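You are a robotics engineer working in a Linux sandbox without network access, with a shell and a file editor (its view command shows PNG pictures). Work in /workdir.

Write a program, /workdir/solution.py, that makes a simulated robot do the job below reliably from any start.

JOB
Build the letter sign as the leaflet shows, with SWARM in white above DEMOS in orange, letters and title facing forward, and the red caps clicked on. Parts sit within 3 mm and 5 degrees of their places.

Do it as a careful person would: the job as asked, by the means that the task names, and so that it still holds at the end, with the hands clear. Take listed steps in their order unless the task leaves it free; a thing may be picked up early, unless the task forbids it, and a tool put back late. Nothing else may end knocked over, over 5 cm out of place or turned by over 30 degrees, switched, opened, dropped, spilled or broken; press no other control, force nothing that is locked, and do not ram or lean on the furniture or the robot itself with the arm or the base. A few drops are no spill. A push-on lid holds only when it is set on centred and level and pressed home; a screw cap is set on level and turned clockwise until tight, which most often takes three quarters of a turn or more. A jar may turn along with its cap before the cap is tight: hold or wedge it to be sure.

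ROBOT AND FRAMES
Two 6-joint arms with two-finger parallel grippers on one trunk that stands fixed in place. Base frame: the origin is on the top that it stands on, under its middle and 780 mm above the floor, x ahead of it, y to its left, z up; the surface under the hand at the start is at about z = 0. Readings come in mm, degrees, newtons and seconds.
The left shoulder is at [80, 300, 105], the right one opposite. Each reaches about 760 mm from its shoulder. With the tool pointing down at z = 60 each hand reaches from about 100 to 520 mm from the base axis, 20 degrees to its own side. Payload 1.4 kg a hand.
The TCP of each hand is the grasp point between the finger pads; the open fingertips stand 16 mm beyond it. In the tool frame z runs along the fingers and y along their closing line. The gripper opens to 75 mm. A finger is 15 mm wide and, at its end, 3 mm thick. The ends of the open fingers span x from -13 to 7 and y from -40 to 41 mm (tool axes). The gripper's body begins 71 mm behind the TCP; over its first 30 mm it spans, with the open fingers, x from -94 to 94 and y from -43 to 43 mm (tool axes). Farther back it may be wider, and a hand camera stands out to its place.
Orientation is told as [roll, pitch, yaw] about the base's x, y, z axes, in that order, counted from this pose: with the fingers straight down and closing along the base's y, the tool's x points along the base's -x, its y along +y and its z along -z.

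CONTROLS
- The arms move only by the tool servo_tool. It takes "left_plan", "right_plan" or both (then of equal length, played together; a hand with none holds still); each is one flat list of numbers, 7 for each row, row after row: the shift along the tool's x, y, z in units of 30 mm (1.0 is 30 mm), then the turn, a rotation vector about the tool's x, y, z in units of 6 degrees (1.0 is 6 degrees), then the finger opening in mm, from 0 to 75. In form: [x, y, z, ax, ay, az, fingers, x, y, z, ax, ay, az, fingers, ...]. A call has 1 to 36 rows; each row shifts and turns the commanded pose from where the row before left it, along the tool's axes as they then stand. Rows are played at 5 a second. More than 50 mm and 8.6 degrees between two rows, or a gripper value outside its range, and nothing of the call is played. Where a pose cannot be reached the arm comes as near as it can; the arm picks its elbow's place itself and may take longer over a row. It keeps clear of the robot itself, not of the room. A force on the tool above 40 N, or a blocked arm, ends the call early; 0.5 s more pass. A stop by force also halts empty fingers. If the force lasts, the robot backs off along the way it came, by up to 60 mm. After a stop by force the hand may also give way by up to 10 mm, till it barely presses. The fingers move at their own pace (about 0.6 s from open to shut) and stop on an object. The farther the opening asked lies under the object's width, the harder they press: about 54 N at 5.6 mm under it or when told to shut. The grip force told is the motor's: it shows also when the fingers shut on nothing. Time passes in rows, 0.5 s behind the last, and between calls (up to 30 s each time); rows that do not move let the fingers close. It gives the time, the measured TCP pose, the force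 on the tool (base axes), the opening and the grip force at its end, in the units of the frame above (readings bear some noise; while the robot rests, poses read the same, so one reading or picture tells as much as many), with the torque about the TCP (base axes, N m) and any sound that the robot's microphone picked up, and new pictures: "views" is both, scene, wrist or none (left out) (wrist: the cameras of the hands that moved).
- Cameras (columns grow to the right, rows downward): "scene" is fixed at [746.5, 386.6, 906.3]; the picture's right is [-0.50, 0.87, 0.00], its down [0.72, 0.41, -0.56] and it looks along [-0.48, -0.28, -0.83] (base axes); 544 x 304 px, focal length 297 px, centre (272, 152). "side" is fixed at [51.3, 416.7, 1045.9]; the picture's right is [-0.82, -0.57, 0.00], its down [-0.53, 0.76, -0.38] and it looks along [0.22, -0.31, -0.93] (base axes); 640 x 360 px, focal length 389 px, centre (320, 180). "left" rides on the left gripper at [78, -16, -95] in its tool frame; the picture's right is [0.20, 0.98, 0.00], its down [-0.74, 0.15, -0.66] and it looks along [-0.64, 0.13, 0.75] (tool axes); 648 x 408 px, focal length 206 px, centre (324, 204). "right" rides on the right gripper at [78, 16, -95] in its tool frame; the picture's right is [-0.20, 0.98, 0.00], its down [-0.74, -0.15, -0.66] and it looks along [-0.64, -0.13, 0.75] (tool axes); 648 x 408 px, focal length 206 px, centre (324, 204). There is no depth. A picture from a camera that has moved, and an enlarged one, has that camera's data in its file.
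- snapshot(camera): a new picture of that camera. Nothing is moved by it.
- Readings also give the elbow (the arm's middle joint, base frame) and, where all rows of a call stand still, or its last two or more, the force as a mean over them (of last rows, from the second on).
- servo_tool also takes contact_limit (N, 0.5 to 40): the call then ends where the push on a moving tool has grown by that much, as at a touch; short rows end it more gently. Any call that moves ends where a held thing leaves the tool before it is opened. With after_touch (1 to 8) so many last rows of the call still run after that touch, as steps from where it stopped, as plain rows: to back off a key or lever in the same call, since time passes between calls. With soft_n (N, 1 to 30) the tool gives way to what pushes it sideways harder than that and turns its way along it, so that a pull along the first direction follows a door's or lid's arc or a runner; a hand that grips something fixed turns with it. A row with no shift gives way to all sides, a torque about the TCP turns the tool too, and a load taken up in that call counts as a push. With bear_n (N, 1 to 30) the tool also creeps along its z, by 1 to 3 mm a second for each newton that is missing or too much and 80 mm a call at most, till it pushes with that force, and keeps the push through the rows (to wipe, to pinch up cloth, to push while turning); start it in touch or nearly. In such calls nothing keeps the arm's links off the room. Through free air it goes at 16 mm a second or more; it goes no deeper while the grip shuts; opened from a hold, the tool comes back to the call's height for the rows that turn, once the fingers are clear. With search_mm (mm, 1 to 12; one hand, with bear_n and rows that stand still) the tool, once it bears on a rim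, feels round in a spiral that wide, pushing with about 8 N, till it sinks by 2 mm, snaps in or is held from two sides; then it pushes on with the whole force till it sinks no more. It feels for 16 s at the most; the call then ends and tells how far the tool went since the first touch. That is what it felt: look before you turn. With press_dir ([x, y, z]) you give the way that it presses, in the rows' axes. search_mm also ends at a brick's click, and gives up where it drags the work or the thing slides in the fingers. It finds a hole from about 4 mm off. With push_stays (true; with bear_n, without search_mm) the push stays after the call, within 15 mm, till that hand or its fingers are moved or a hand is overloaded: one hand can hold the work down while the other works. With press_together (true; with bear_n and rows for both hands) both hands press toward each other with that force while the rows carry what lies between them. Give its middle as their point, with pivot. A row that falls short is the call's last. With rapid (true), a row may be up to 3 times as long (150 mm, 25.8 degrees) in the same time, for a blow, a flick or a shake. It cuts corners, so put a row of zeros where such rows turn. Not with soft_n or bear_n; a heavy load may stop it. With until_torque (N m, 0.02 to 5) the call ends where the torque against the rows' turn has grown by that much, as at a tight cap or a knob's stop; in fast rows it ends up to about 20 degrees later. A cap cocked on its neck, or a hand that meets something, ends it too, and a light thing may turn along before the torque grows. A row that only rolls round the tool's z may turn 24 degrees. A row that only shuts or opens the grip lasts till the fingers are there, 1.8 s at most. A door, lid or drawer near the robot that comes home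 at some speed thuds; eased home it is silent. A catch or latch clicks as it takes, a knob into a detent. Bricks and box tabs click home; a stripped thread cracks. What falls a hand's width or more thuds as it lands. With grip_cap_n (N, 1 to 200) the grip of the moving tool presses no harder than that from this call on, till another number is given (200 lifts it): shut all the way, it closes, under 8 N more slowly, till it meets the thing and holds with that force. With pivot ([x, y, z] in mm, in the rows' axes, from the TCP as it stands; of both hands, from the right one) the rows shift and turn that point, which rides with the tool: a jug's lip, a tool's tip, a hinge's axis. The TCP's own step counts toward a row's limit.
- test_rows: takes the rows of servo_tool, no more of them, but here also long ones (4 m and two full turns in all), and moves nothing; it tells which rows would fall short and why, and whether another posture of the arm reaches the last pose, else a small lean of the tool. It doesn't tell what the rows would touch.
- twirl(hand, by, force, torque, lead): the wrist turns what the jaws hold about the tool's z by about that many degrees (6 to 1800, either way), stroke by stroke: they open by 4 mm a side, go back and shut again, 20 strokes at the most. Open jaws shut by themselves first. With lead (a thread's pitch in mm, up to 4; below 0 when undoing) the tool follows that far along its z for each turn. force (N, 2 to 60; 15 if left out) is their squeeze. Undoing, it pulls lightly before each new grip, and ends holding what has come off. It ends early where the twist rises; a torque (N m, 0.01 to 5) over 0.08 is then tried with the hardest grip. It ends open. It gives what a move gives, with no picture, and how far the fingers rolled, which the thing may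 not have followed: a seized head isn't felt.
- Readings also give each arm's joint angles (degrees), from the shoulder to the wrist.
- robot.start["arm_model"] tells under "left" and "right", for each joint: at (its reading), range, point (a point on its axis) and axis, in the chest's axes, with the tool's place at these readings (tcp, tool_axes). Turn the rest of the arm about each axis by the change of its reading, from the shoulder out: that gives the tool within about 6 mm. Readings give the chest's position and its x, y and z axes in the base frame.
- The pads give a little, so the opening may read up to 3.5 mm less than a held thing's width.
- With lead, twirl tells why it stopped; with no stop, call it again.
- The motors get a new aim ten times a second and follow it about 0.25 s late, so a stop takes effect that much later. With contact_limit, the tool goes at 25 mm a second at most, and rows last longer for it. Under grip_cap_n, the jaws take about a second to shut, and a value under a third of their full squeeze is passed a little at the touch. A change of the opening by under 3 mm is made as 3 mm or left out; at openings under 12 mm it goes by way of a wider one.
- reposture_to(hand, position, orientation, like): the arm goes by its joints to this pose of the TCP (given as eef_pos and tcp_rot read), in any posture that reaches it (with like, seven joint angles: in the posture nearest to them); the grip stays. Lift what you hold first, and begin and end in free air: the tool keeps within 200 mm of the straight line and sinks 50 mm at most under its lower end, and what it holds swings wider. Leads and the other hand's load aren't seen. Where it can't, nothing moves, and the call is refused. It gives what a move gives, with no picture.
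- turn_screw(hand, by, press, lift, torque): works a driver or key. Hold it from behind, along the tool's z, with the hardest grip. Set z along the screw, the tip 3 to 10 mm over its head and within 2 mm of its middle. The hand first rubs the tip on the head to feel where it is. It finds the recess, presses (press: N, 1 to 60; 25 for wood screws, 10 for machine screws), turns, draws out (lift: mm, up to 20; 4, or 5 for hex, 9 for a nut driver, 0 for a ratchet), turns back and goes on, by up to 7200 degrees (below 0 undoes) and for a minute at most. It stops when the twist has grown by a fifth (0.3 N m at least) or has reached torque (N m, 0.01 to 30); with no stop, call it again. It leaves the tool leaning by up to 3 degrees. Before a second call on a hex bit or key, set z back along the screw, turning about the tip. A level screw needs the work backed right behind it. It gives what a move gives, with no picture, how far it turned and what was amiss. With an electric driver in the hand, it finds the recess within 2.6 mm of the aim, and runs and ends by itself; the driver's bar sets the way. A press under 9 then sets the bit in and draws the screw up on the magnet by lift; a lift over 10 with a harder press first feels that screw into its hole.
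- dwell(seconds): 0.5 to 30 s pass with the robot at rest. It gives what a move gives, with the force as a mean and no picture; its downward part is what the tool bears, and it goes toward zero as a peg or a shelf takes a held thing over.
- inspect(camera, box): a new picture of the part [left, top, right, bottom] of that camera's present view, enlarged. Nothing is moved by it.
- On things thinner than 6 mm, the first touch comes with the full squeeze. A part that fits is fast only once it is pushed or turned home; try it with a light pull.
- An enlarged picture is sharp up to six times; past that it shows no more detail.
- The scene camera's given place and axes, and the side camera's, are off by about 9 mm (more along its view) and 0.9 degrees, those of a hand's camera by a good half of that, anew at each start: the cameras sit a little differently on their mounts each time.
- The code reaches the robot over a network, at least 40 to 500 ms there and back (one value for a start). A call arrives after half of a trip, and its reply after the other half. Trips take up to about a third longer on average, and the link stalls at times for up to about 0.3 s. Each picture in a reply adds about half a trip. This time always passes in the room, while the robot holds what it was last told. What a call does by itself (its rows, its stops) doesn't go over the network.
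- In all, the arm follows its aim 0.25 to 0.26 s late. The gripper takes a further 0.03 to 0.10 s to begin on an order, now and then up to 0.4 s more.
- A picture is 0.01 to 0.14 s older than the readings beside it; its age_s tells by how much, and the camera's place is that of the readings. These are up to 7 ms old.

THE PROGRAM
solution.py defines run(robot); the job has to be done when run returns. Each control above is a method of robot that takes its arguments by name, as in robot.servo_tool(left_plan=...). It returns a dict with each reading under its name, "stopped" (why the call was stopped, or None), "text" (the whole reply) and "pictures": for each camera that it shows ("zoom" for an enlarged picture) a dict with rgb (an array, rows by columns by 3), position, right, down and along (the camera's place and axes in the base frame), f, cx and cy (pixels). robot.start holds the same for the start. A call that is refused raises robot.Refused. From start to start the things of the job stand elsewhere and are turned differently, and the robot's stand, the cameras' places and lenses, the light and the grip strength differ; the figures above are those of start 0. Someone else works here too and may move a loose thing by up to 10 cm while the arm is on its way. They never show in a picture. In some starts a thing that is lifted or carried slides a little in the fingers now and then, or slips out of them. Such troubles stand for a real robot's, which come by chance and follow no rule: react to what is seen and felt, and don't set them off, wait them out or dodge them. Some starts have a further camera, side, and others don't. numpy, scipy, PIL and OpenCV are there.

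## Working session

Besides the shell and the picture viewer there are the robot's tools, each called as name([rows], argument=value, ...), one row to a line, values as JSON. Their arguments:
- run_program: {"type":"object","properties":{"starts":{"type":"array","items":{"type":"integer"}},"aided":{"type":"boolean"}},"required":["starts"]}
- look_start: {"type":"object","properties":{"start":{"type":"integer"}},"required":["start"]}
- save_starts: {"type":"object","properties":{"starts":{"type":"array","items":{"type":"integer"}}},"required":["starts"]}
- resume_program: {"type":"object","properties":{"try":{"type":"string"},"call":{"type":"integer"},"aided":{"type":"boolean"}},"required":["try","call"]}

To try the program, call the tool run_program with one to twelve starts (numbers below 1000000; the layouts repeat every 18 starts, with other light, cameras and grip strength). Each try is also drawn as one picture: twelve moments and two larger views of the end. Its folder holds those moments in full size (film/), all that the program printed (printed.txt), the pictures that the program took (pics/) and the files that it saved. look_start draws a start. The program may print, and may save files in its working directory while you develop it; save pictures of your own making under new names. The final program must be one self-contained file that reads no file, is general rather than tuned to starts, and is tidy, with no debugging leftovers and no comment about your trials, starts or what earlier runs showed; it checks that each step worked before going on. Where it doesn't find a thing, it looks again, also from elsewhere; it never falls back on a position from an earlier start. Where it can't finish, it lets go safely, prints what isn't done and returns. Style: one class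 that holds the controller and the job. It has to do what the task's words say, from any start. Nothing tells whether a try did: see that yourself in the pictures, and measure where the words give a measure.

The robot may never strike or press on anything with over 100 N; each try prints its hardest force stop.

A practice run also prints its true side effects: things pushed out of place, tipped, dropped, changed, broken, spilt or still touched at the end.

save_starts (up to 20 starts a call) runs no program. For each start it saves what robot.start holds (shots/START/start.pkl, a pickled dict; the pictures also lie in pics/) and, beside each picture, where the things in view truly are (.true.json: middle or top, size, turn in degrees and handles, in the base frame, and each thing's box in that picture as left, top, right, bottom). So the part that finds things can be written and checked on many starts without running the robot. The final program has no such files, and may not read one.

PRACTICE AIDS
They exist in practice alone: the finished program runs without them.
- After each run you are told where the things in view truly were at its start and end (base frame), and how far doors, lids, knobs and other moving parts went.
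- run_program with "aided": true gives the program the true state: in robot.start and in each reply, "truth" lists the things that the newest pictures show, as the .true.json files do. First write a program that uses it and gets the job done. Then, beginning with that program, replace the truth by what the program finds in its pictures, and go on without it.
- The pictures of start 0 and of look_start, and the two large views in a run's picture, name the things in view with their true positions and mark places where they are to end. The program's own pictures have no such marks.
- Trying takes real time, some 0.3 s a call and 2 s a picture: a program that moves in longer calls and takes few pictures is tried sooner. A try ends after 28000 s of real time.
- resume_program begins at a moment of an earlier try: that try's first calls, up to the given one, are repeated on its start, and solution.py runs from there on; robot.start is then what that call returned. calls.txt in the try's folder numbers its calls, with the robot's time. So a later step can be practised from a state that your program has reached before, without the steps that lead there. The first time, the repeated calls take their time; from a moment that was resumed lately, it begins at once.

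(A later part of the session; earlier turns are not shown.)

run_program(starts=[65,41,49,53,66,54,37,42,45])

```text
start 65: the program ran to its end; ended at 1276 s after 932 calls; force stops 0; side effects: none; picture: runs/029_start65/film.png
truly, at the start (base frame, mm): sign base middle [231.0, 32.0, 28.0], turned -90.0 degrees; title block middle [142.0, -260.0, 7.0], turned 91.0 degrees; letter rail middle [344.0, 32.0, 14.0], turned -90.0 degrees; letter rail middle [413.0, 32.0, 14.0], turned -90.0 degrees; square riser middle [407.0, -218.0, 55.0], turned -90.0 degrees; square riser middle [407.0, -293.0, 55.0], turned -90.0 degrees; sign letter s middle [280.0, -241.0, 32.0], turned -135.0 degrees; sign letter w middle [267.0, 362.0, 32.0], turned -90.0 degrees; sign letter a middle [332.0, -218.0, 32.0], turned -90.0 degrees; sign letter r middle [188.0, 292.0, 32.0], turned -1.0 degrees; sign letter m middle [332.0, 362.0, 32.0], turned -90.0 degrees; sign letter d middle [384.0, 299.0, 32.0], turned -117.0 degrees; sign letter e middle [199.0, -226.0, 32.0], turned -88.0 degrees; sign letter m middle [202.0, 362.0, 32.0], turned -90.0 degrees; sign letter o middle [342.0, -299.0, 32.0], turned -124.0 degrees; sign letter s middle [283.0, 271.0, 32.0], turned -147.0 degrees
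truly, at the end (base frame, mm): sign base middle [231.0, 32.0, 28.0], turned -90.0 degrees; title block middle [181.0, 32.0, 26.0], turned -90.0 degrees; letter rail middle [269.0, 33.0, 90.0], turned -90.0 degrees; letter rail middle [213.0, 32.0, 30.0], turned -90.0 degrees; square riser middle [269.0, 193.0, 61.0], turned -90.0 degrees; square riser middle [269.0, -129.0, 61.0], turned 180.0 degrees; sign letter s middle [270.0, 148.0, 116.0], turned -90.0 degrees; sign letter w middle [270.0, 91.0, 116.0], turned -90.0 degrees; sign letter a middle [269.0, 33.0, 116.0], turned -90.0 degrees; sign letter r middle [269.0, -26.0, 116.0], turned -90.0 degrees; sign letter m middle [269.0, -83.0, 116.0], turned -90.0 degrees; sign letter d middle [212.0, 148.0, 56.0], turned -90.0 degrees; sign letter e middle [213.0, 90.0, 56.0], turned -90.0 degrees; sign letter m middle [213.0, 33.0, 56.0], turned 90.0 degrees; sign letter o middle [212.0, -26.0, 56.0], turned -90.0 degrees; sign letter s middle [212.0, -84.0, 56.0], turned -89.0 degrees
no grasp on the title leads to its seat
no grasp on the title leads to its seat
no grasp on the title leads to its seat
the title has slid in the fingers
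The sign is built.

start 41: the program ran to its end; ended at 2344 s after 1504 calls; force stops 0; side effects: none; picture: runs/029_start41/film.png
truly, at the start (base frame, mm): sign base middle [221.0, 152.0, 28.0], turned -97.0 degrees; title block middle [190.0, -133.0, 20.0], turned -27.0 degrees; letter rail middle [339.0, 131.0, 14.0], turned -90.0 degrees; letter rail middle [408.0, 131.0, 14.0], turned -90.0 degrees; square riser middle [401.0, -119.0, 55.0], turned -90.0 degrees; square riser middle [400.0, -194.0, 55.0], turned -90.0 degrees; sign letter s middle [335.0, -176.0, 32.0], turned -99.0 degrees; sign letter w middle [265.0, 462.0, 32.0], turned -90.0 degrees; sign letter a middle [321.0, -89.0, 32.0], turned -23.0 degrees; sign letter r middle [199.0, 377.0, 32.0], turned -90.0 degrees; sign letter m middle [330.0, 462.0, 32.0], turned -90.0 degrees; sign letter d middle [146.0, 413.0, 30.0], turned -123.0 degrees; sign letter e middle [196.0, -76.0, 32.0], turned 9.0 degrees; sign letter m middle [278.0, 391.0, 32.0], turned -98.0 degrees; sign letter o middle [260.0, -198.0, 32.0], turned -90.0 degrees; sign letter s middle [352.0, 348.0, 32.0], turned -29.0 degrees
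truly, at the end (base frame, mm): sign base middle [222.0, 152.0, 28.0], turned -97.0 degrees; title block middle [172.0, 159.0, 26.0], turned -97.0 degrees; letter rail middle [259.0, 147.0, 90.0], turned -97.0 degrees; letter rail middle [204.0, 154.0, 30.0], turned -97.0 degrees; square riser middle [240.0, -12.0, 61.0], turned -98.0 degrees; square riser middle [279.0, 307.0, 61.0], turned -97.0 degrees; sign letter s middle [335.0, -176.0, 32.0], turned -99.0 degrees; sign letter w middle [265.0, 462.0, 32.0], turned -90.0 degrees; sign letter a middle [321.0, -89.0, 32.0], turned -23.0 degrees; sign letter r middle [199.0, 377.0, 32.0], turned -90.0 degrees; sign letter m middle [330.0, 461.0, 32.0], turned -90.0 degrees; sign letter d middle [145.0, 413.0, 30.0], turned -123.0 degrees; sign letter e middle [196.0, -76.0, 32.0], turned 9.0 degrees; sign letter m middle [278.0, 391.0, 32.0], turned -98.0 degrees; sign letter o middle [260.0, -198.0, 32.0], turned -90.0 degrees; sign letter s middle [352.0, 348.0, 32.0], turned -29.0 degrees
the fingers met something beside the title
the rail slipped out of the fingers
the lower right cap does not go in
the cap is not where it was
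no cap is in sight
no cap is in sight
Not done: upper right cap, white S, white W, white A, white R, white M

start 49: the program ran to its end; ended at 1259 s after 762 calls; force stops 12, the hardest at 42 N; side effects: none; picture: runs/029_start49/film.png
truly, at the start (base frame, mm): sign base middle [281.0, -18.0, 28.0], turned -90.0 degrees; title block middle [314.0, -245.0, 20.0], turned -130.0 degrees; letter rail middle [394.0, -18.0, 14.0], turned -90.0 degrees; letter rail middle [463.0, -18.0, 14.0], turned -90.0 degrees; square riser middle [457.0, -268.0, 55.0], turned -90.0 degrees; square riser middle [457.0, -343.0, 55.0], turned -90.0 degrees; sign letter s middle [316.0, -317.0, 32.0], turned 93.0 degrees; sign letter w middle [464.0, 202.0, 32.0], turned 74.0 degrees; sign letter a middle [382.0, -268.0, 32.0], turned -90.0 degrees; sign letter r middle [215.0, 222.0, 32.0], turned 114.0 degrees; sign letter m middle [382.0, 312.0, 32.0], turned -90.0 degrees; sign letter d middle [317.0, 227.0, 32.0], turned -90.0 degrees; sign letter e middle [377.0, -350.0, 32.0], turned 122.0 degrees; sign letter m middle [292.0, 306.0, 32.0], turned -93.0 degrees; sign letter o middle [168.0, -266.0, 12.0], turned 98.0 degrees; sign letter s middle [380.0, 245.0, 32.0], turned 6.0 degrees
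truly, at the end (base frame, mm): sign base middle [282.0, -17.0, 28.0], turned -90.0 degrees; title block middle [232.0, -17.0, 26.0], turned -90.0 degrees; letter rail middle [320.0, -16.0, 90.0], turned -90.0 degrees; letter rail middle [264.0, -17.0, 30.0], turned -90.0 degrees; square riser middle [320.0, 144.0, 61.0], turned 0.0 degrees; square riser middle [320.0, -178.0, 61.0], turned -90.0 degrees; sign letter s middle [319.0, 100.0, 116.0], turned -90.0 degrees; sign letter w middle [319.0, 42.0, 116.0], turned 90.0 degrees; sign letter a middle [319.0, -16.0, 116.0], turned -90.0 degrees; sign letter r middle [319.0, -74.0, 116.0], turned -90.0 degrees; sign letter m middle [320.0, -132.0, 116.0], turned -90.0 degrees; sign letter d middle [263.0, 100.0, 56.0], turned -90.0 degrees; sign letter e middle [263.0, 41.0, 56.0], turned -90.0 degrees; sign letter m middle [263.0, -16.0, 56.0], turned -90.0 degrees; sign letter o middle [168.0, -266.0, 12.0], turned 98.0 degrees; sign letter s middle [380.0, 246.0, 32.0], turned 6.0 degrees
the cap is not where it was
the fingers met something beside the white S
stopped in row 9 (right hand): the force on the tool passed its limit 
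stopped in row 9 (right hand): the force on the tool passed its limit 
stopped in row 9 (right hand): the force on the tool passed its limit 
stopped in row 9 (right hand): the force on the tool passed its limit 
Not done: orange O, orange S

start 53: the program ran to its end; ended at 878 s after 685 calls; force stops 0; side effects: none; picture: runs/029_start53/film.png
truly, at the start (base frame, mm): sign base middle [281.0, 32.0, 28.0], turned -90.0 degrees; title block middle [243.0, -238.0, 20.0], turned -39.0 degrees; letter rail middle [394.0, 32.0, 14.0], turned -90.0 degrees; letter rail middle [463.0, 32.0, 14.0], turned -90.0 degrees; square riser middle [457.0, -218.0, 55.0], turned -90.0 degrees; square riser middle [457.0, -293.0, 55.0], turned -90.0 degrees; sign letter s middle [338.0, -216.0, 32.0], turned 176.0 degrees; sign letter w middle [317.0, 362.0, 32.0], turned -90.0 degrees; sign letter a middle [433.0, -177.0, 32.0], turned -2.0 degrees; sign letter r middle [254.0, 253.0, 32.0], turned -6.0 degrees; sign letter m middle [382.0, 362.0, 32.0], turned -90.0 degrees; sign letter d middle [317.0, 277.0, 32.0], turned -90.0 degrees; sign letter e middle [252.0, -303.0, 32.0], turned -90.0 degrees; sign letter m middle [202.0, 361.0, 30.0], turned 13.0 degrees; sign letter o middle [317.0, -298.0, 32.0], turned -90.0 degrees; sign letter s middle [382.0, 277.0, 32.0], turned -90.0 degrees
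truly, at the end (base frame, mm): sign base middle [281.0, 32.0, 28.0], turned -90.0 degrees; title block middle [231.0, 32.0, 26.0], turned -90.0 degrees; letter rail middle [319.0, 33.0, 90.0], turned -90.0 degrees; letter rail middle [263.0, 32.0, 30.0], turned -90.0 degrees; square riser middle [319.0, -129.0, 61.0], turned 0.0 degrees; square riser middle [319.0, 193.0, 61.0], turned 90.0 degrees; sign letter s middle [319.0, 148.0, 116.0], turned -90.0 degrees; sign letter w middle [319.0, 91.0, 116.0], turned -90.0 degrees; sign letter a middle [319.0, 33.0, 116.0], turned 90.0 degrees; sign letter r middle [319.0, -25.0, 116.0], turned -90.0 degrees; sign letter m middle [319.0, -83.0, 116.0], turned -90.0 degrees; sign letter d middle [263.0, 148.0, 56.0], turned -90.0 degrees; sign letter e middle [263.0, 89.0, 56.0], turned -90.0 degrees; sign letter m middle [263.0, 32.0, 56.0], turned -90.0 degrees; sign letter o middle [263.0, -27.0, 56.0], turned -90.0 degrees; sign letter s middle [263.0, -84.0, 56.0], turned -90.0 degrees
The sign is built.

start 66: the program ran to its end; ended at 1226 s after 773 calls; force stops 0; side effects: none; picture: runs/029_start66/film.png
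truly, at the start (base frame, mm): sign base middle [281.0, -18.0, 28.0], turned -90.0 degrees; title block middle [229.0, -256.0, 20.0], turned -123.0 degrees; letter rail middle [394.0, -18.0, 14.0], turned -90.0 degrees; letter rail middle [457.0, -26.0, 14.0], turned 87.0 degrees; square riser middle [457.0, -268.0, 55.0], turned -90.0 degrees; square riser middle [457.0, -343.0, 55.0], turned -90.0 degrees; sign letter s middle [375.0, -335.0, 32.0], turned 89.0 degrees; sign letter w middle [317.0, 312.0, 32.0], turned -90.0 degrees; sign letter a middle [419.0, -289.0, 32.0], turned 90.0 degrees; sign letter r middle [167.0, 302.0, 12.0], turned -91.0 degrees; sign letter m middle [387.0, 238.0, 32.0], turned -8.0 degrees; sign letter d middle [317.0, 227.0, 32.0], turned -90.0 degrees; sign letter e middle [322.0, -244.0, 32.0], turned -18.0 degrees; sign letter m middle [252.0, 312.0, 32.0], turned -90.0 degrees; sign letter o middle [222.0, -345.0, 32.0], turned -156.0 degrees; sign letter s middle [277.0, 210.0, 32.0], turned -88.0 degrees
truly, at the end (base frame, mm): sign base middle [281.0, -18.0, 28.0], turned -90.0 degrees; title block middle [231.0, -18.0, 26.0], turned -89.0 degrees; letter rail middle [319.0, -18.0, 90.0], turned -90.0 degrees; letter rail middle [263.0, -18.0, 30.0], turned 90.0 degrees; square riser middle [319.0, -179.0, 61.0], turned -90.0 degrees; square riser middle [319.0, 143.0, 61.0], turned 0.0 degrees; sign letter s middle [319.0, 99.0, 116.0], turned -90.0 degrees; sign letter w middle [319.0, 40.0, 116.0], turned -90.0 degrees; sign letter a middle [319.0, -18.0, 116.0], turned 90.0 degrees; sign letter r middle [320.0, -76.0, 116.0], turned -90.0 degrees; sign letter m middle [319.0, -133.0, 116.0], turned -90.0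 degrees; sign letter d middle [263.0, 99.0, 56.0], turned -90.0 degrees; sign letter e middle [263.0, 40.0, 56.0], turned -90.0 degrees; sign letter m middle [263.0, -17.0, 56.0], turned 90.0 degrees; sign letter o middle [263.0, -76.0, 56.0], turned -90.0 degrees; sign letter s middle [263.0, -133.0, 56.0], turned -89.0 degrees
the orange S slipped out of the fingers
The sign is built.

start 54: the program ran to its end; ended at 2401 s after 1396 calls; force stops 0; side effects: none; picture: runs/029_start54/film.png
truly, at the start (base frame, mm): sign base middle [281.0, 132.0, 28.0], turned -90.0 degrees; title block middle [247.0, -113.0, 20.0], turned -90.0 degrees; letter rail middle [394.0, 132.0, 14.0], turned -90.0 degrees; letter rail middle [463.0, 132.0, 14.0], turned -90.0 degrees; square riser middle [457.0, -118.0, 55.0], turned -90.0 degrees; square riser middle [457.0, -193.0, 55.0], turned -90.0 degrees; sign letter s middle [168.0, -85.0, 12.0], turned -111.0 degrees; sign letter w middle [317.0, 462.0, 32.0], turned -90.0 degrees; sign letter a middle [407.0, -166.0, 32.0], turned -72.0 degrees; sign letter r middle [230.0, 396.0, 32.0], turned -128.0 degrees; sign letter m middle [382.0, 462.0, 32.0], turned -90.0 degrees; sign letter d middle [297.0, 370.0, 32.0], turned -94.0 degrees; sign letter e middle [214.0, -208.0, 32.0], turned -26.0 degrees; sign letter m middle [251.0, 472.0, 32.0], turned 56.0 degrees; sign letter o middle [322.0, -154.0, 32.0], turned -113.0 degrees; sign letter s middle [408.0, 364.0, 32.0], turned -4.0 degrees
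truly, at the end (base frame, mm): sign base middle [281.0, 132.0, 28.0], turned -90.0 degrees; title block middle [230.0, 132.0, 26.0], turned -90.0 degrees; letter rail middle [394.0, 132.0, 14.0], turned -90.0 degrees; letter rail middle [463.0, 132.0, 14.0], turned -90.0 degrees; square riser middle [319.0, 293.0, 61.0], turned -90.0 degrees; square riser middle [261.0, 97.0, 34.0], turned -117.0 degrees; sign letter s middle [168.0, -85.0, 12.0], turned -111.0 degrees; sign letter w middle [317.0, 462.0, 32.0], turned -90.0 degrees; sign letter a middle [407.0, -166.0, 32.0], turned -72.0 degrees; sign letter r middle [230.0, 396.0, 32.0], turned -128.0 degrees; sign letter m middle [382.0, 462.0, 32.0], turned -90.0 degrees; sign letter d middle [297.0, 370.0, 32.0], turned -94.0 degrees; sign letter e middle [214.0, -208.0, 32.0], turned -26.0 degrees; sign letter m middle [251.0, 472.0, 32.0], turned 56.0 degrees; sign letter o middle [322.0, -154.0, 32.0], turned -113.0 degrees; sign letter s middle [408.0, 364.0, 32.0], turned -4.0 degrees
the riser slipped out of the fingers
no riser is in sight
no riser is in sight
no riser is in sight
the arm fell short of its goal
no riser is in sight

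start 37: the program ran to its end; ended at 1018 s after 791 calls; force stops 0; side effects: none; picture: runs/029_start37/film.png
truly, at the start (base frame, mm): sign base middle [281.0, 182.0, 28.0], turned -90.0 degrees; title block middle [208.0, -53.0, 20.0], turned -162.0 degrees; letter rail middle [394.0, 182.0, 14.0], turned -90.0 degrees; letter rail middle [463.0, 182.0, 14.0], turned -90.0 degrees; square riser middle [457.0, -68.0, 55.0], turned -90.0 degrees; square riser middle [457.0, -143.0, 55.0], turned -90.0 degrees; sign letter s middle [291.0, -97.0, 32.0], turned 65.0 degrees; sign letter w middle [317.0, 512.0, 32.0], turned -90.0 degrees; sign letter a middle [419.0, -91.0, 32.0], turned -89.0 degrees; sign letter r middle [252.0, 427.0, 32.0], turned -90.0 degrees; sign letter m middle [396.0, 503.0, 32.0], turned -124.0 degrees; sign letter d middle [317.0, 427.0, 32.0], turned -90.0 degrees; sign letter e middle [215.0, -149.0, 32.0], turned 33.0 degrees; sign letter m middle [252.0, 512.0, 32.0], turned -90.0 degrees; sign letter o middle [373.0, -139.0, 32.0], turned -113.0 degrees; sign letter s middle [382.0, 427.0, 32.0], turned -90.0 degrees
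truly, at the end (base frame, mm): sign base middle [281.0, 182.0, 28.0], turned -90.0 degrees; title block middle [231.0, 181.0, 26.0], turned -90.0 degrees; letter rail middle [319.0, 181.0, 90.0], turned -90.0 degrees; letter rail middle [263.0, 182.0, 30.0], turned 90.0 degrees; square riser middle [319.0, 21.0, 61.0], turned -90.0 degrees; square riser middle [319.0, 343.0, 61.0], turned 0.0 degrees; sign letter s middle [319.0, 297.0, 116.0], turned -90.0 degrees; sign letter w middle [319.0, 239.0, 116.0], turned -90.0 degrees; sign letter a middle [319.0, 182.0, 116.0], turned -90.0 degrees; sign letter r middle [319.0, 123.0, 116.0], turned -90.0 degrees; sign letter m middle [319.0, 66.0, 116.0], turned 90.0 degrees; sign letter d middle [263.0, 297.0, 56.0], turned -90.0 degrees; sign letter e middle [263.0, 239.0, 56.0], turned -90.0 degrees; sign letter m middle [263.0, 182.0, 56.0], turned 90.0 degrees; sign letter o middle [263.0, 124.0, 56.0], turned 90.0 degrees; sign letter s middle [263.0, 66.0, 56.0], turned -90.0 degrees
the upper rail does not go in
the orange O has slid in the fingers
The sign is built.

start 42: the program ran to its end; ended at 1403 s after 763 calls; force stops 0; side effects: none; picture: runs/029_start42/film.png
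truly, at the start (base frame, mm): sign base middle [226.0, 9.0, 27.0], turned 95.0 degrees; title block middle [217.0, -259.0, 20.0], turned -16.0 degrees; letter rail middle [394.0, -18.0, 14.0], turned -90.0 degrees; letter rail middle [463.0, -18.0, 14.0], turned -90.0 degrees; square riser middle [457.0, -268.0, 55.0], turned -90.0 degrees; square riser middle [457.0, -343.0, 55.0], turned -90.0 degrees; sign letter s middle [312.0, -263.0, 32.0], turned -90.0 degrees; sign letter w middle [334.0, 306.0, 32.0], turned 75.0 degrees; sign letter a middle [371.0, -307.0, 32.0], turned -169.0 degrees; sign letter r middle [236.0, 252.0, 32.0], turned -28.0 degrees; sign letter m middle [382.0, 312.0, 32.0], turned -90.0 degrees; sign letter d middle [298.0, 231.0, 32.0], turned -86.0 degrees; sign letter e middle [203.0, -334.0, 30.0], turned -44.0 degrees; sign letter m middle [228.0, 315.0, 32.0], turned 77.0 degrees; sign letter o middle [284.0, -349.0, 32.0], turned -159.0 degrees; sign letter s middle [367.0, 211.0, 32.0], turned -34.0 degrees
truly, at the end (base frame, mm): sign base middle [226.0, 9.0, 27.0], turned 95.0 degrees; title block middle [276.0, 13.0, 27.0], turned 95.0 degrees; letter rail middle [394.0, -18.0, 14.0], turned -90.0 degrees; letter rail middle [463.0, -18.0, 14.0], turned -90.0 degrees; square riser middle [457.0, -268.0, 55.0], turned -90.0 degrees; square riser middle [457.0, -343.0, 55.0], turned -90.0 degrees; sign letter s middle [312.0, -263.0, 32.0], turned -90.0 degrees; sign letter w middle [334.0, 306.0, 32.0], turned 75.0 degrees; sign letter a middle [371.0, -307.0, 32.0], turned -169.0 degrees; sign letter r middle [236.0, 252.0, 32.0], turned -28.0 degrees; sign letter m middle [382.0, 312.0, 32.0], turned -90.0 degrees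; sign letter d middle [298.0, 231.0, 32.0], turned -86.0 degrees; sign letter e middle [203.0, -334.0, 30.0], turned -44.0 degrees; sign letter m middle [228.0, 315.0, 32.0], turned 77.0 degrees; sign letter o middle [284.0, -349.0, 32.0], turned -159.0 degrees; sign letter s middle [367.0, 211.0, 32.0], turned -34.0 degrees
no riser is in sight
no riser is in sight
no cap is in sight
no riser is in sight
max() iterable argument is empty
max() iterable argument is empty
Not done: left riser, right riser, upper rail, lower rail, lower left

start 45: the program ran to its end; ended at 1022 s after 673 calls; force stops 0; side effects: none; picture: runs/029_start45/film.png
truly, at the start (base frame, mm): sign base middle [208.0, 73.0, 26.0], turned 98.0 degrees; title block middle [385.0, -256.0, 20.0], turned -8.0 degrees; letter rail middle [394.0, 82.0, 14.0], turned -90.0 degrees; letter rail middle [463.0, 82.0, 14.0], turned -90.0 degrees; square riser middle [457.0, -168.0, 55.0], turned -90.0 degrees; square riser middle [457.0, -243.0, 55.0], turned -90.0 degrees; sign letter s middle [262.0, -247.0, 32.0], turned 64.0 degrees; sign letter w middle [254.0, 298.0, 32.0], turned -155.0 degrees; sign letter a middle [333.0, 34.0, 32.0], turned -121.0 degrees; sign letter r middle [251.0, 353.0, 32.0], turned 14.0 degrees; sign letter m middle [402.0, 412.0, 32.0], turned -61.0 degrees; sign letter d middle [317.0, 327.0, 32.0], turned -90.0 degrees; sign letter e middle [214.0, -215.0, 32.0], turned 88.0 degrees; sign letter m middle [344.0, 145.0, 32.0], turned 78.0 degrees; sign letter o middle [359.0, -151.0, 32.0], turned -42.0 degrees; sign letter s middle [382.0, 327.0, 32.0], turned -90.0 degrees
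truly, at the end (base frame, mm): sign base middle [207.0, 73.0, 26.0], turned 98.0 degrees; title block middle [256.0, 80.0, 27.0], turned 98.0 degrees; letter rail middle [224.0, 75.0, 29.0], turned -82.0 degrees; letter rail middle [165.0, 67.0, 86.0], turned -81.0 degrees; square riser middle [144.0, 227.0, 56.0], turned -82.0 degrees; square riser middle [191.0, -92.0, 58.0], turned 98.0 degrees; sign letter s middle [180.0, -48.0, 112.0], turned 99.0 degrees; sign letter w middle [172.0, 10.0, 112.0], turned 99.0 degrees; sign letter a middle [164.0, 68.0, 112.0], turned 99.0 degrees; sign letter r middle [155.0, 125.0, 111.0], turned 99.0 degrees; sign letter m middle [146.0, 182.0, 111.0], turned -81.0 degrees; sign letter d middle [239.0, -39.0, 56.0], turned 98.0 degrees; sign letter e middle [231.0, 17.0, 55.0], turned 98.0 degrees; sign letter m middle [222.0, 76.0, 55.0], turned 98.0 degrees; sign letter o middle [214.0, 132.0, 55.0], turned 98.0 degrees; sign letter s middle [205.0, 190.0, 54.0], turned 98.0 degrees
The sign is built.
```

```bash
cd /workdir/runs; for s in 41 49 54 42; do echo "=== $s"; grep -E "SEAT|PRINT|SEARCH|GRASP|PLACE|FOUND|STOPPED|HEARD|ABORT|END" 029_start$s/log.txt | cut -c1-200 | tail -45; done
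```

```text
=== 41
[331 409s] SEAT 6 lower left cap cpu 49
[331 409s] GRASP lower left cap cap@[412 356  15] yaw1 tilt0 left cost 1.4 w18.0 lean 0 at [ 0.  0. 24.]
[338 422s] PLACE lower left cap [225. 320.  38.] tilt 0 lean 0
[348 433s]   HEARD snap
[355 440s] SEAT 7 upper left cap cpu 51
[355 440s] GRASP upper left cap cap@[412 456  15] yaw-0 tilt0 left cost 2.0 w18.0 lean 6 at [-0. -1. 24.]
[362 450s] PLACE upper left cap [280. 313.  98.] tilt 0 lean 6
[375 463s]   HEARD snap
[382 470s] SEAT 8 lower right cap cpu 53
[382 470s] GRASP lower right cap cap@[389 420  15] yaw-9 tilt0 left cost 1.4 w18.0 lean 0 at [ 0.  0. 24.]
[393 481s] PLACE lower right cap [185.   1.  38.] tilt 0 lean 0
[412 502s]   SEARCHED [-0.2, 1.5, 7.9] ["left joints allow a turn about the tool's z of: [40.0, -200.0]", 'the left tool went since the first touch: [0.3, 0.2, 0.0]']
[423 527s]   SEARCHED [0.6, -1.6, 9.1] ["left joints allow a turn about the tool's z of: [50.0, -200.0]", 'the left tool went since the first touch: [0.3, -0.2, 0.1]']
[425 547s] PRINT Trying again: the lower right cap does not go in
[425 547s] PLACE lower right cap [185.   1.  38.] tilt 0 lean 2
[438 558s]   HEARD snap
[445 565s] SEAT 9 upper right cap cpu 56
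[445 565s] GRASP upper right cap cap@[142 493   9] yaw-89 tilt90 left cost 14.0 w18.0 lean 42 at [ 0. 10. 19.]
[448 579s] PRINT Trying again: the cap is not where it was
[454 585s] SEARCH cap [151.06 493.48   8.99]
[573 775s] PRINT Trying again: no cap is in sight
[573 775s] SEARCH cap None
[662 923s] PRINT Trying again: no cap is in sight
[662 923s] SEARCH cap None
[750 1070s] PRINT Trying again: no cap is in sight
[750 1070s] SEARCH cap None
[839 1222s] PRINT Trying again: no cap is in sight
[839 1222s] SEARCH cap None
[911 1343s] PRINT Trying again: the arm fell short of its goal
[911 1343s] SEARCH cap None
[1003 1490s] PRINT Trying again: no cap is in sight
[1003 1490s] SEARCH cap None
[1092 1640s] PRINT Trying again: no cap is in sight
[1092 1640s] SEARCH cap None
[1175 1782s] PRINT Trying again: no cap is in sight
[1175 1782s] SEARCH cap None
[1257 1923s] PRINT Trying again: no cap is in sight
[1257 1923s] SEARCH cap None
[1341 2066s] PRINT Trying again: no cap is in sight
[1341 2066s] SEARCH cap None
[1413 2190s] PRINT Trying again: the arm fell short of its goal
[1413 2190s] SEARCH cap None
[1503 2338s] PRINT Trying again: no cap is in sight
[1504 2344s] PRINT Not done: upper right cap, white S, white W, white A, white R, white M, orange D, orange E, orange M, orange O, orange S
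[1504 2344s] END cpu 164
=== 49
[612 922s] SEAT 17 orange M cpu 79
[612 922s] GRASP orange M oM@[297 310  33] yaw87 tilt0 left cost 0.9 w21.8 lean 6 at [ 0. -0. 44.]
[621 940s] PLACE orange M [269. -14.  33.] tilt 3 lean 7
[635 958s] SEAT 18 orange O cpu 80
[635 958s] GRASP orange O oO@[ 173 -264   13] yaw-82 tilt89 right cost 22.5 w50.0 lean 19 at [ 0. 15.  3.]
[647 984s]   STOPPED stopped in row 9 (right hand): the force on the tool passed its limit at 42 N (the readings are from after the stop); the commanded pose is now the measured one {'left_eef_pos': [
[648 988s] PRINT Trying again: stopped in row 9 (right hand): the force on the tool passed its limit at 42 N (the readings are from after the stop); the commanded pose is now the measured one
[649 990s] GRASP orange O oO@[ 173 -264   12] yaw-82 tilt89 right cost 26.9 w50.0 lean 19 at [ 0. 15.  3.]
[659 1009s]   STOPPED stopped in row 9 (right hand): the force on the tool passed its limit at 41 N (the readings are from after the stop); the commanded pose is now the measured one {'left_eef_pos': 
[660 1013s] PRINT Trying again: stopped in row 9 (right hand): the force on the tool passed its limit at 41 N (the readings are from after the stop); the commanded pose is now the measured one
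[661 1015s] GRASP orange O oO@[ 173 -264   12] yaw-82 tilt90 right cost 31.0 w50.0 lean 18 at [ 0. 15.  3.]
[667 1029s]   STOPPED stopped in row 9 (right hand): the force on the tool passed its limit at 42 N (the readings are from after the stop); the commanded pose is now the measured one {'left_eef_pos': 
[668 1034s] PRINT Trying again: stopped in row 9 (right hand): the force on the tool passed its limit at 42 N (the readings are from after the stop); the commanded pose is now the measured one
[669 1035s] GRASP orange O oO@[ 173 -264   12] yaw-82 tilt91 right cost 35.1 w50.0 lean 18 at [ 0. 15.  3.]
[675 1050s]   STOPPED stopped in row 9 (right hand): the force on the tool passed its limit at 42 N (the readings are from after the stop); the commanded pose is now the measured one {'left_eef_pos': 
[676 1054s] PRINT Trying again: stopped in row 9 (right hand): the force on the tool passed its limit at 42 N (the readings are from after the stop); the commanded pose is now the measured one
[677 1056s] GRASP orange O oO@[ 173 -264   12] yaw-82 tilt91 right cost 39.2 w50.0 lean 17 at [ 0. 15.  3.]
[683 1071s]   STOPPED stopped in row 9 (right hand): the force on the tool passed its limit at 41 N (the readings are from after the stop); the commanded pose is now the measured one {'left_eef_pos': 
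[684 1076s] PRINT Trying again: stopped in row 9 (right hand): the force on the tool passed its limit at 41 N (the readings are from after the stop); the commanded pose is now the measured one
[685 1077s] GRASP orange O oO@[ 173 -264   12] yaw-82 tilt91 right cost 43.2 w50.0 lean 17 at [ 0. 15.  3.]
[691 1092s]   STOPPED stopped in row 9 (right hand): the arm was blocked (hand on something outside); the commanded pose is now the measured one {'left_eef_pos': [310.1, 337.6, 265.6], 'left_force': [
[692 1097s] PRINT Trying again: stopped in row 9 (right hand): the arm was blocked (hand on something outside); the commanded pose is now the measured one
[693 1099s] GRASP orange O oO@[ 173 -264   12] yaw-82 tilt91 right cost 47.3 w50.0 lean 17 at [ 0. 15.  3.]
[699 1113s]   STOPPED stopped in row 9 (right hand): the force on the tool passed its limit at 42 N (the readings are from after the stop); the commanded pose is now the measured one {'left_eef_pos': 
[700 1117s] PRINT Trying again: stopped in row 9 (right hand): the force on the tool passed its limit at 42 N (the readings are from after the stop); the commanded pose is now the measured one
[701 1119s] GRASP orange O oO@[ 173 -264   12] yaw-82 tilt91 right cost 51.4 w50.0 lean 17 at [ 0. 15.  3.]
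[707 1134s]   STOPPED stopped in row 9 (right hand): the force on the tool passed its limit at 42 N (the readings are from after the stop); the commanded pose is now the measured one {'left_eef_pos': 
[708 1138s] PRINT Trying again: stopped in row 9 (right hand): the force on the tool passed its limit at 42 N (the readings are from after the stop); the commanded pose is now the measured one
[709 1140s] GRASP orange O oO@[ 173 -265   12] yaw-82 tilt92 right cost 55.5 w50.0 lean 17 at [ 0. 15.  3.]
[715 1154s]   STOPPED stopped in row 9 (right hand): the force on the tool passed its limit at 41 N (the readings are from after the stop); the commanded pose is now the measured one {'left_eef_pos': 
[716 1158s] PRINT Trying again: stopped in row 9 (right hand): the force on the tool passed its limit at 41 N (the readings are from after the stop); the commanded pose is now the measured one
[717 1160s] GRASP orange O oO@[ 173 -265   13] yaw-82 tilt92 right cost 60.0 w50.0 lean 17 at [ 0. 15.  3.]
[723 1175s]   STOPPED stopped in row 9 (right hand): the force on the tool passed its limit at 41 N (the readings are from after the stop); the commanded pose is now the measured one {'left_eef_pos': 
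[724 1179s] PRINT Trying again: stopped in row 9 (right hand): the force on the tool passed its limit at 41 N (the readings are from after the stop); the commanded pose is now the measured one
[725 1181s] GRASP orange O oO@[ 173 -265   13] yaw-82 tilt92 right cost 64.2 w50.0 lean 17 at [ 0. 15.  3.]
[735 1200s]   STOPPED stopped in row 9 (right hand): the force on the tool passed its limit at 42 N (the readings are from after the stop); the commanded pose is now the measured one {'left_eef_pos': 
[736 1204s] PRINT Trying again: stopped in row 9 (right hand): the force on the tool passed its limit at 42 N (the readings are from after the stop); the commanded pose is now the measured one
[737 1205s] GRASP orange O oO@[ 173 -265   13] yaw-82 tilt92 right cost 68.6 w50.0 lean 17 at [ 0. 15.  3.]
[747 1224s]   STOPPED stopped in row 9 (right hand): the force on the tool passed its limit at 41 N (the readings are from after the stop); the commanded pose is now the measured one {'left_eef_pos': 
[748 1228s] PRINT Trying again: stopped in row 9 (right hand): the force on the tool passed its limit at 41 N (the readings are from after the stop); the commanded pose is now the measured one
[749 1230s] GRASP orange O oO@[ 173 -265   13] yaw-82 tilt92 right cost 73.0 w50.0 lean 17 at [ 0. 15.  3.]
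[759 1250s]   STOPPED stopped in row 9 (right hand): the force on the tool passed its limit at 41 N (the readings are from after the stop); the commanded pose is now the measured one {'left_eef_pos': 
[760 1254s] PRINT Trying again: stopped in row 9 (right hand): the force on the tool passed its limit at 41 N (the readings are from after the stop); the commanded pose is now the measured one
[762 1258s] PRINT Not done: orange O, orange S
[762 1258s] END cpu 206
=== 54
[42 59s] FOUND 21 missing [] cpu 35
[121 157s] SEAT 1 title cpu 44
[121 157s] GRASP title title@[ 251 -113   20] yaw-90 tilt0 left cost 2.0 w14.0 lean 6 at [-1.  0. 30.]
[128 167s] PLACE title [236. 133.  12.] tilt 0 lean 6
[142 179s] SEAT 2 left riser cpu 45
[142 179s] GRASP left riser riser@[ 462 -194   55] yaw-0 tilt0 right cost 5.0 w24 lean 0 at [ 0.  0. 64.]
[151 195s] PLACE stage [125.  65.   0.] tilt 0 lean 0
[152 195s]   STOPPED stopped in row 16 (right hand): the held thing left the tool; the commanded pose is now the measured one {'left_eef_pos': [311.5, 337.4, 265.8], 'left_force': [0.0, -1.1, -0.6], '
[153 200s] PRINT Trying again: the riser slipped out of the fingers
[153 200s] SEARCH riser [249.92  46.93  76.82]
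[312 486s] PRINT Trying again: no riser is in sight
[312 486s] GRASP left riser riser@[ 462 -118   55] yaw0 tilt0 right cost 5.1 w24 lean 6 at [-0. -1. 64.]
[319 497s] PLACE stage [125. -25.   0.] tilt 0 lean 6
[328 511s] GRASP left riser riser@[124 -26  49] yaw180 tilt0 left cost 0.0 w24 lean 0 at [ 0.  0. 64.]
[339 526s] PLACE left riser [324. 294.  12.] tilt 0 lean 0
[353 542s] SEAT 3 right riser cpu 110
[353 542s] SEARCH riser None
[461 741s] PRINT Trying again: no riser is in sight
[461 741s] SEARCH riser None
[560 911s] PRINT Trying again: no riser is in sight
[560 911s] SEARCH riser None
[568 922s] PRINT Trying again: the arm fell short of its goal
[568 922s] SEARCH riser None
[667 1086s] PRINT Trying again: no riser is in sight
[667 1086s] SEARCH riser None
[673 1095s] PRINT Trying again: the arm fell short of its goal
[673 1095s] SEARCH riser None
[772 1284s] PRINT Trying again: no riser is in sight
[772 1284s] SEARCH riser None
[870 1462s] PRINT Trying again: no riser is in sight
[870 1462s] SEARCH riser None
[962 1631s] PRINT Trying again: no riser is in sight
[962 1631s] SEARCH riser None
[1060 1806s] PRINT Trying again: no riser is in sight
[1060 1806s] SEARCH riser None
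[1159 1989s] PRINT Trying again: no riser is in sight
[1159 1989s] SEARCH riser None
[1223 2091s] PRINT Trying again: the arm fell short of its goal
[1223 2091s] SEARCH riser None
[1328 2282s] PRINT Trying again: no riser is in sight
[1328 2282s] SEARCH riser None
[1396 2398s] ABORT
[1396 2398s] END cpu 439
=== 42
[42 65s] FOUND 18 missing ['cap', 'riser', 'riser'] cpu 31
[110 166s] SEAT 1 title cpu 38
[110 166s] SEARCH riser None
[230 408s] PRINT Trying again: no riser is in sight
[230 408s] SEARCH riser None
[339 635s] PRINT Trying again: no riser is in sight
[339 635s] SEARCH cap None
[430 814s] PRINT Trying again: no cap is in sight
[430 814s] GRASP title title@[ 216 -260   21] yaw-16 tilt1 right cost 1.6 w14.0 lean 1 at [ 0.  0. 30.]
[439 826s] PLACE title [276.  13.  12.] tilt 0 lean 0
[455 843s] SEAT 2 left riser cpu 116
[455 843s] SEARCH riser None
[570 1076s] PRINT Trying again: no riser is in sight
[570 1076s] SEARCH riser None
    def _(B,f,kind,near=None): LOG('SEARCH',kind.name,near);f()
[696 1322s] PRINT Trying again: max() iterable argument is empty
[702 1328s] PRINT Trying again: max() iterable argument is empty
[708 1336s] PRINT Trying again: max() iterable argument is empty
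[714 1342s] PRINT Trying again: max() iterable argument is empty
[720 1350s] PRINT Trying again: max() iterable argument is empty
[726 1356s] PRINT Trying again: max() iterable argument is empty
[732 1364s] PRINT Trying again: max() iterable argument is empty
[738 1371s] PRINT Trying again: max() iterable argument is empty
[744 1378s] PRINT Trying again: max() iterable argument is empty
[750 1385s] PRINT Trying again: max() iterable argument is empty
[756 1392s] PRINT Trying again: max() iterable argument is empty
[762 1399s] PRINT Trying again: max() iterable argument is empty
[763 1403s] PRINT Not done: left riser, right riser, upper rail, lower rail, lower left cap, upper left cap, lower right cap, upper right cap, white S, white W, white A, white R, white M, orange D, or
[763 1403s] END cpu 185
```

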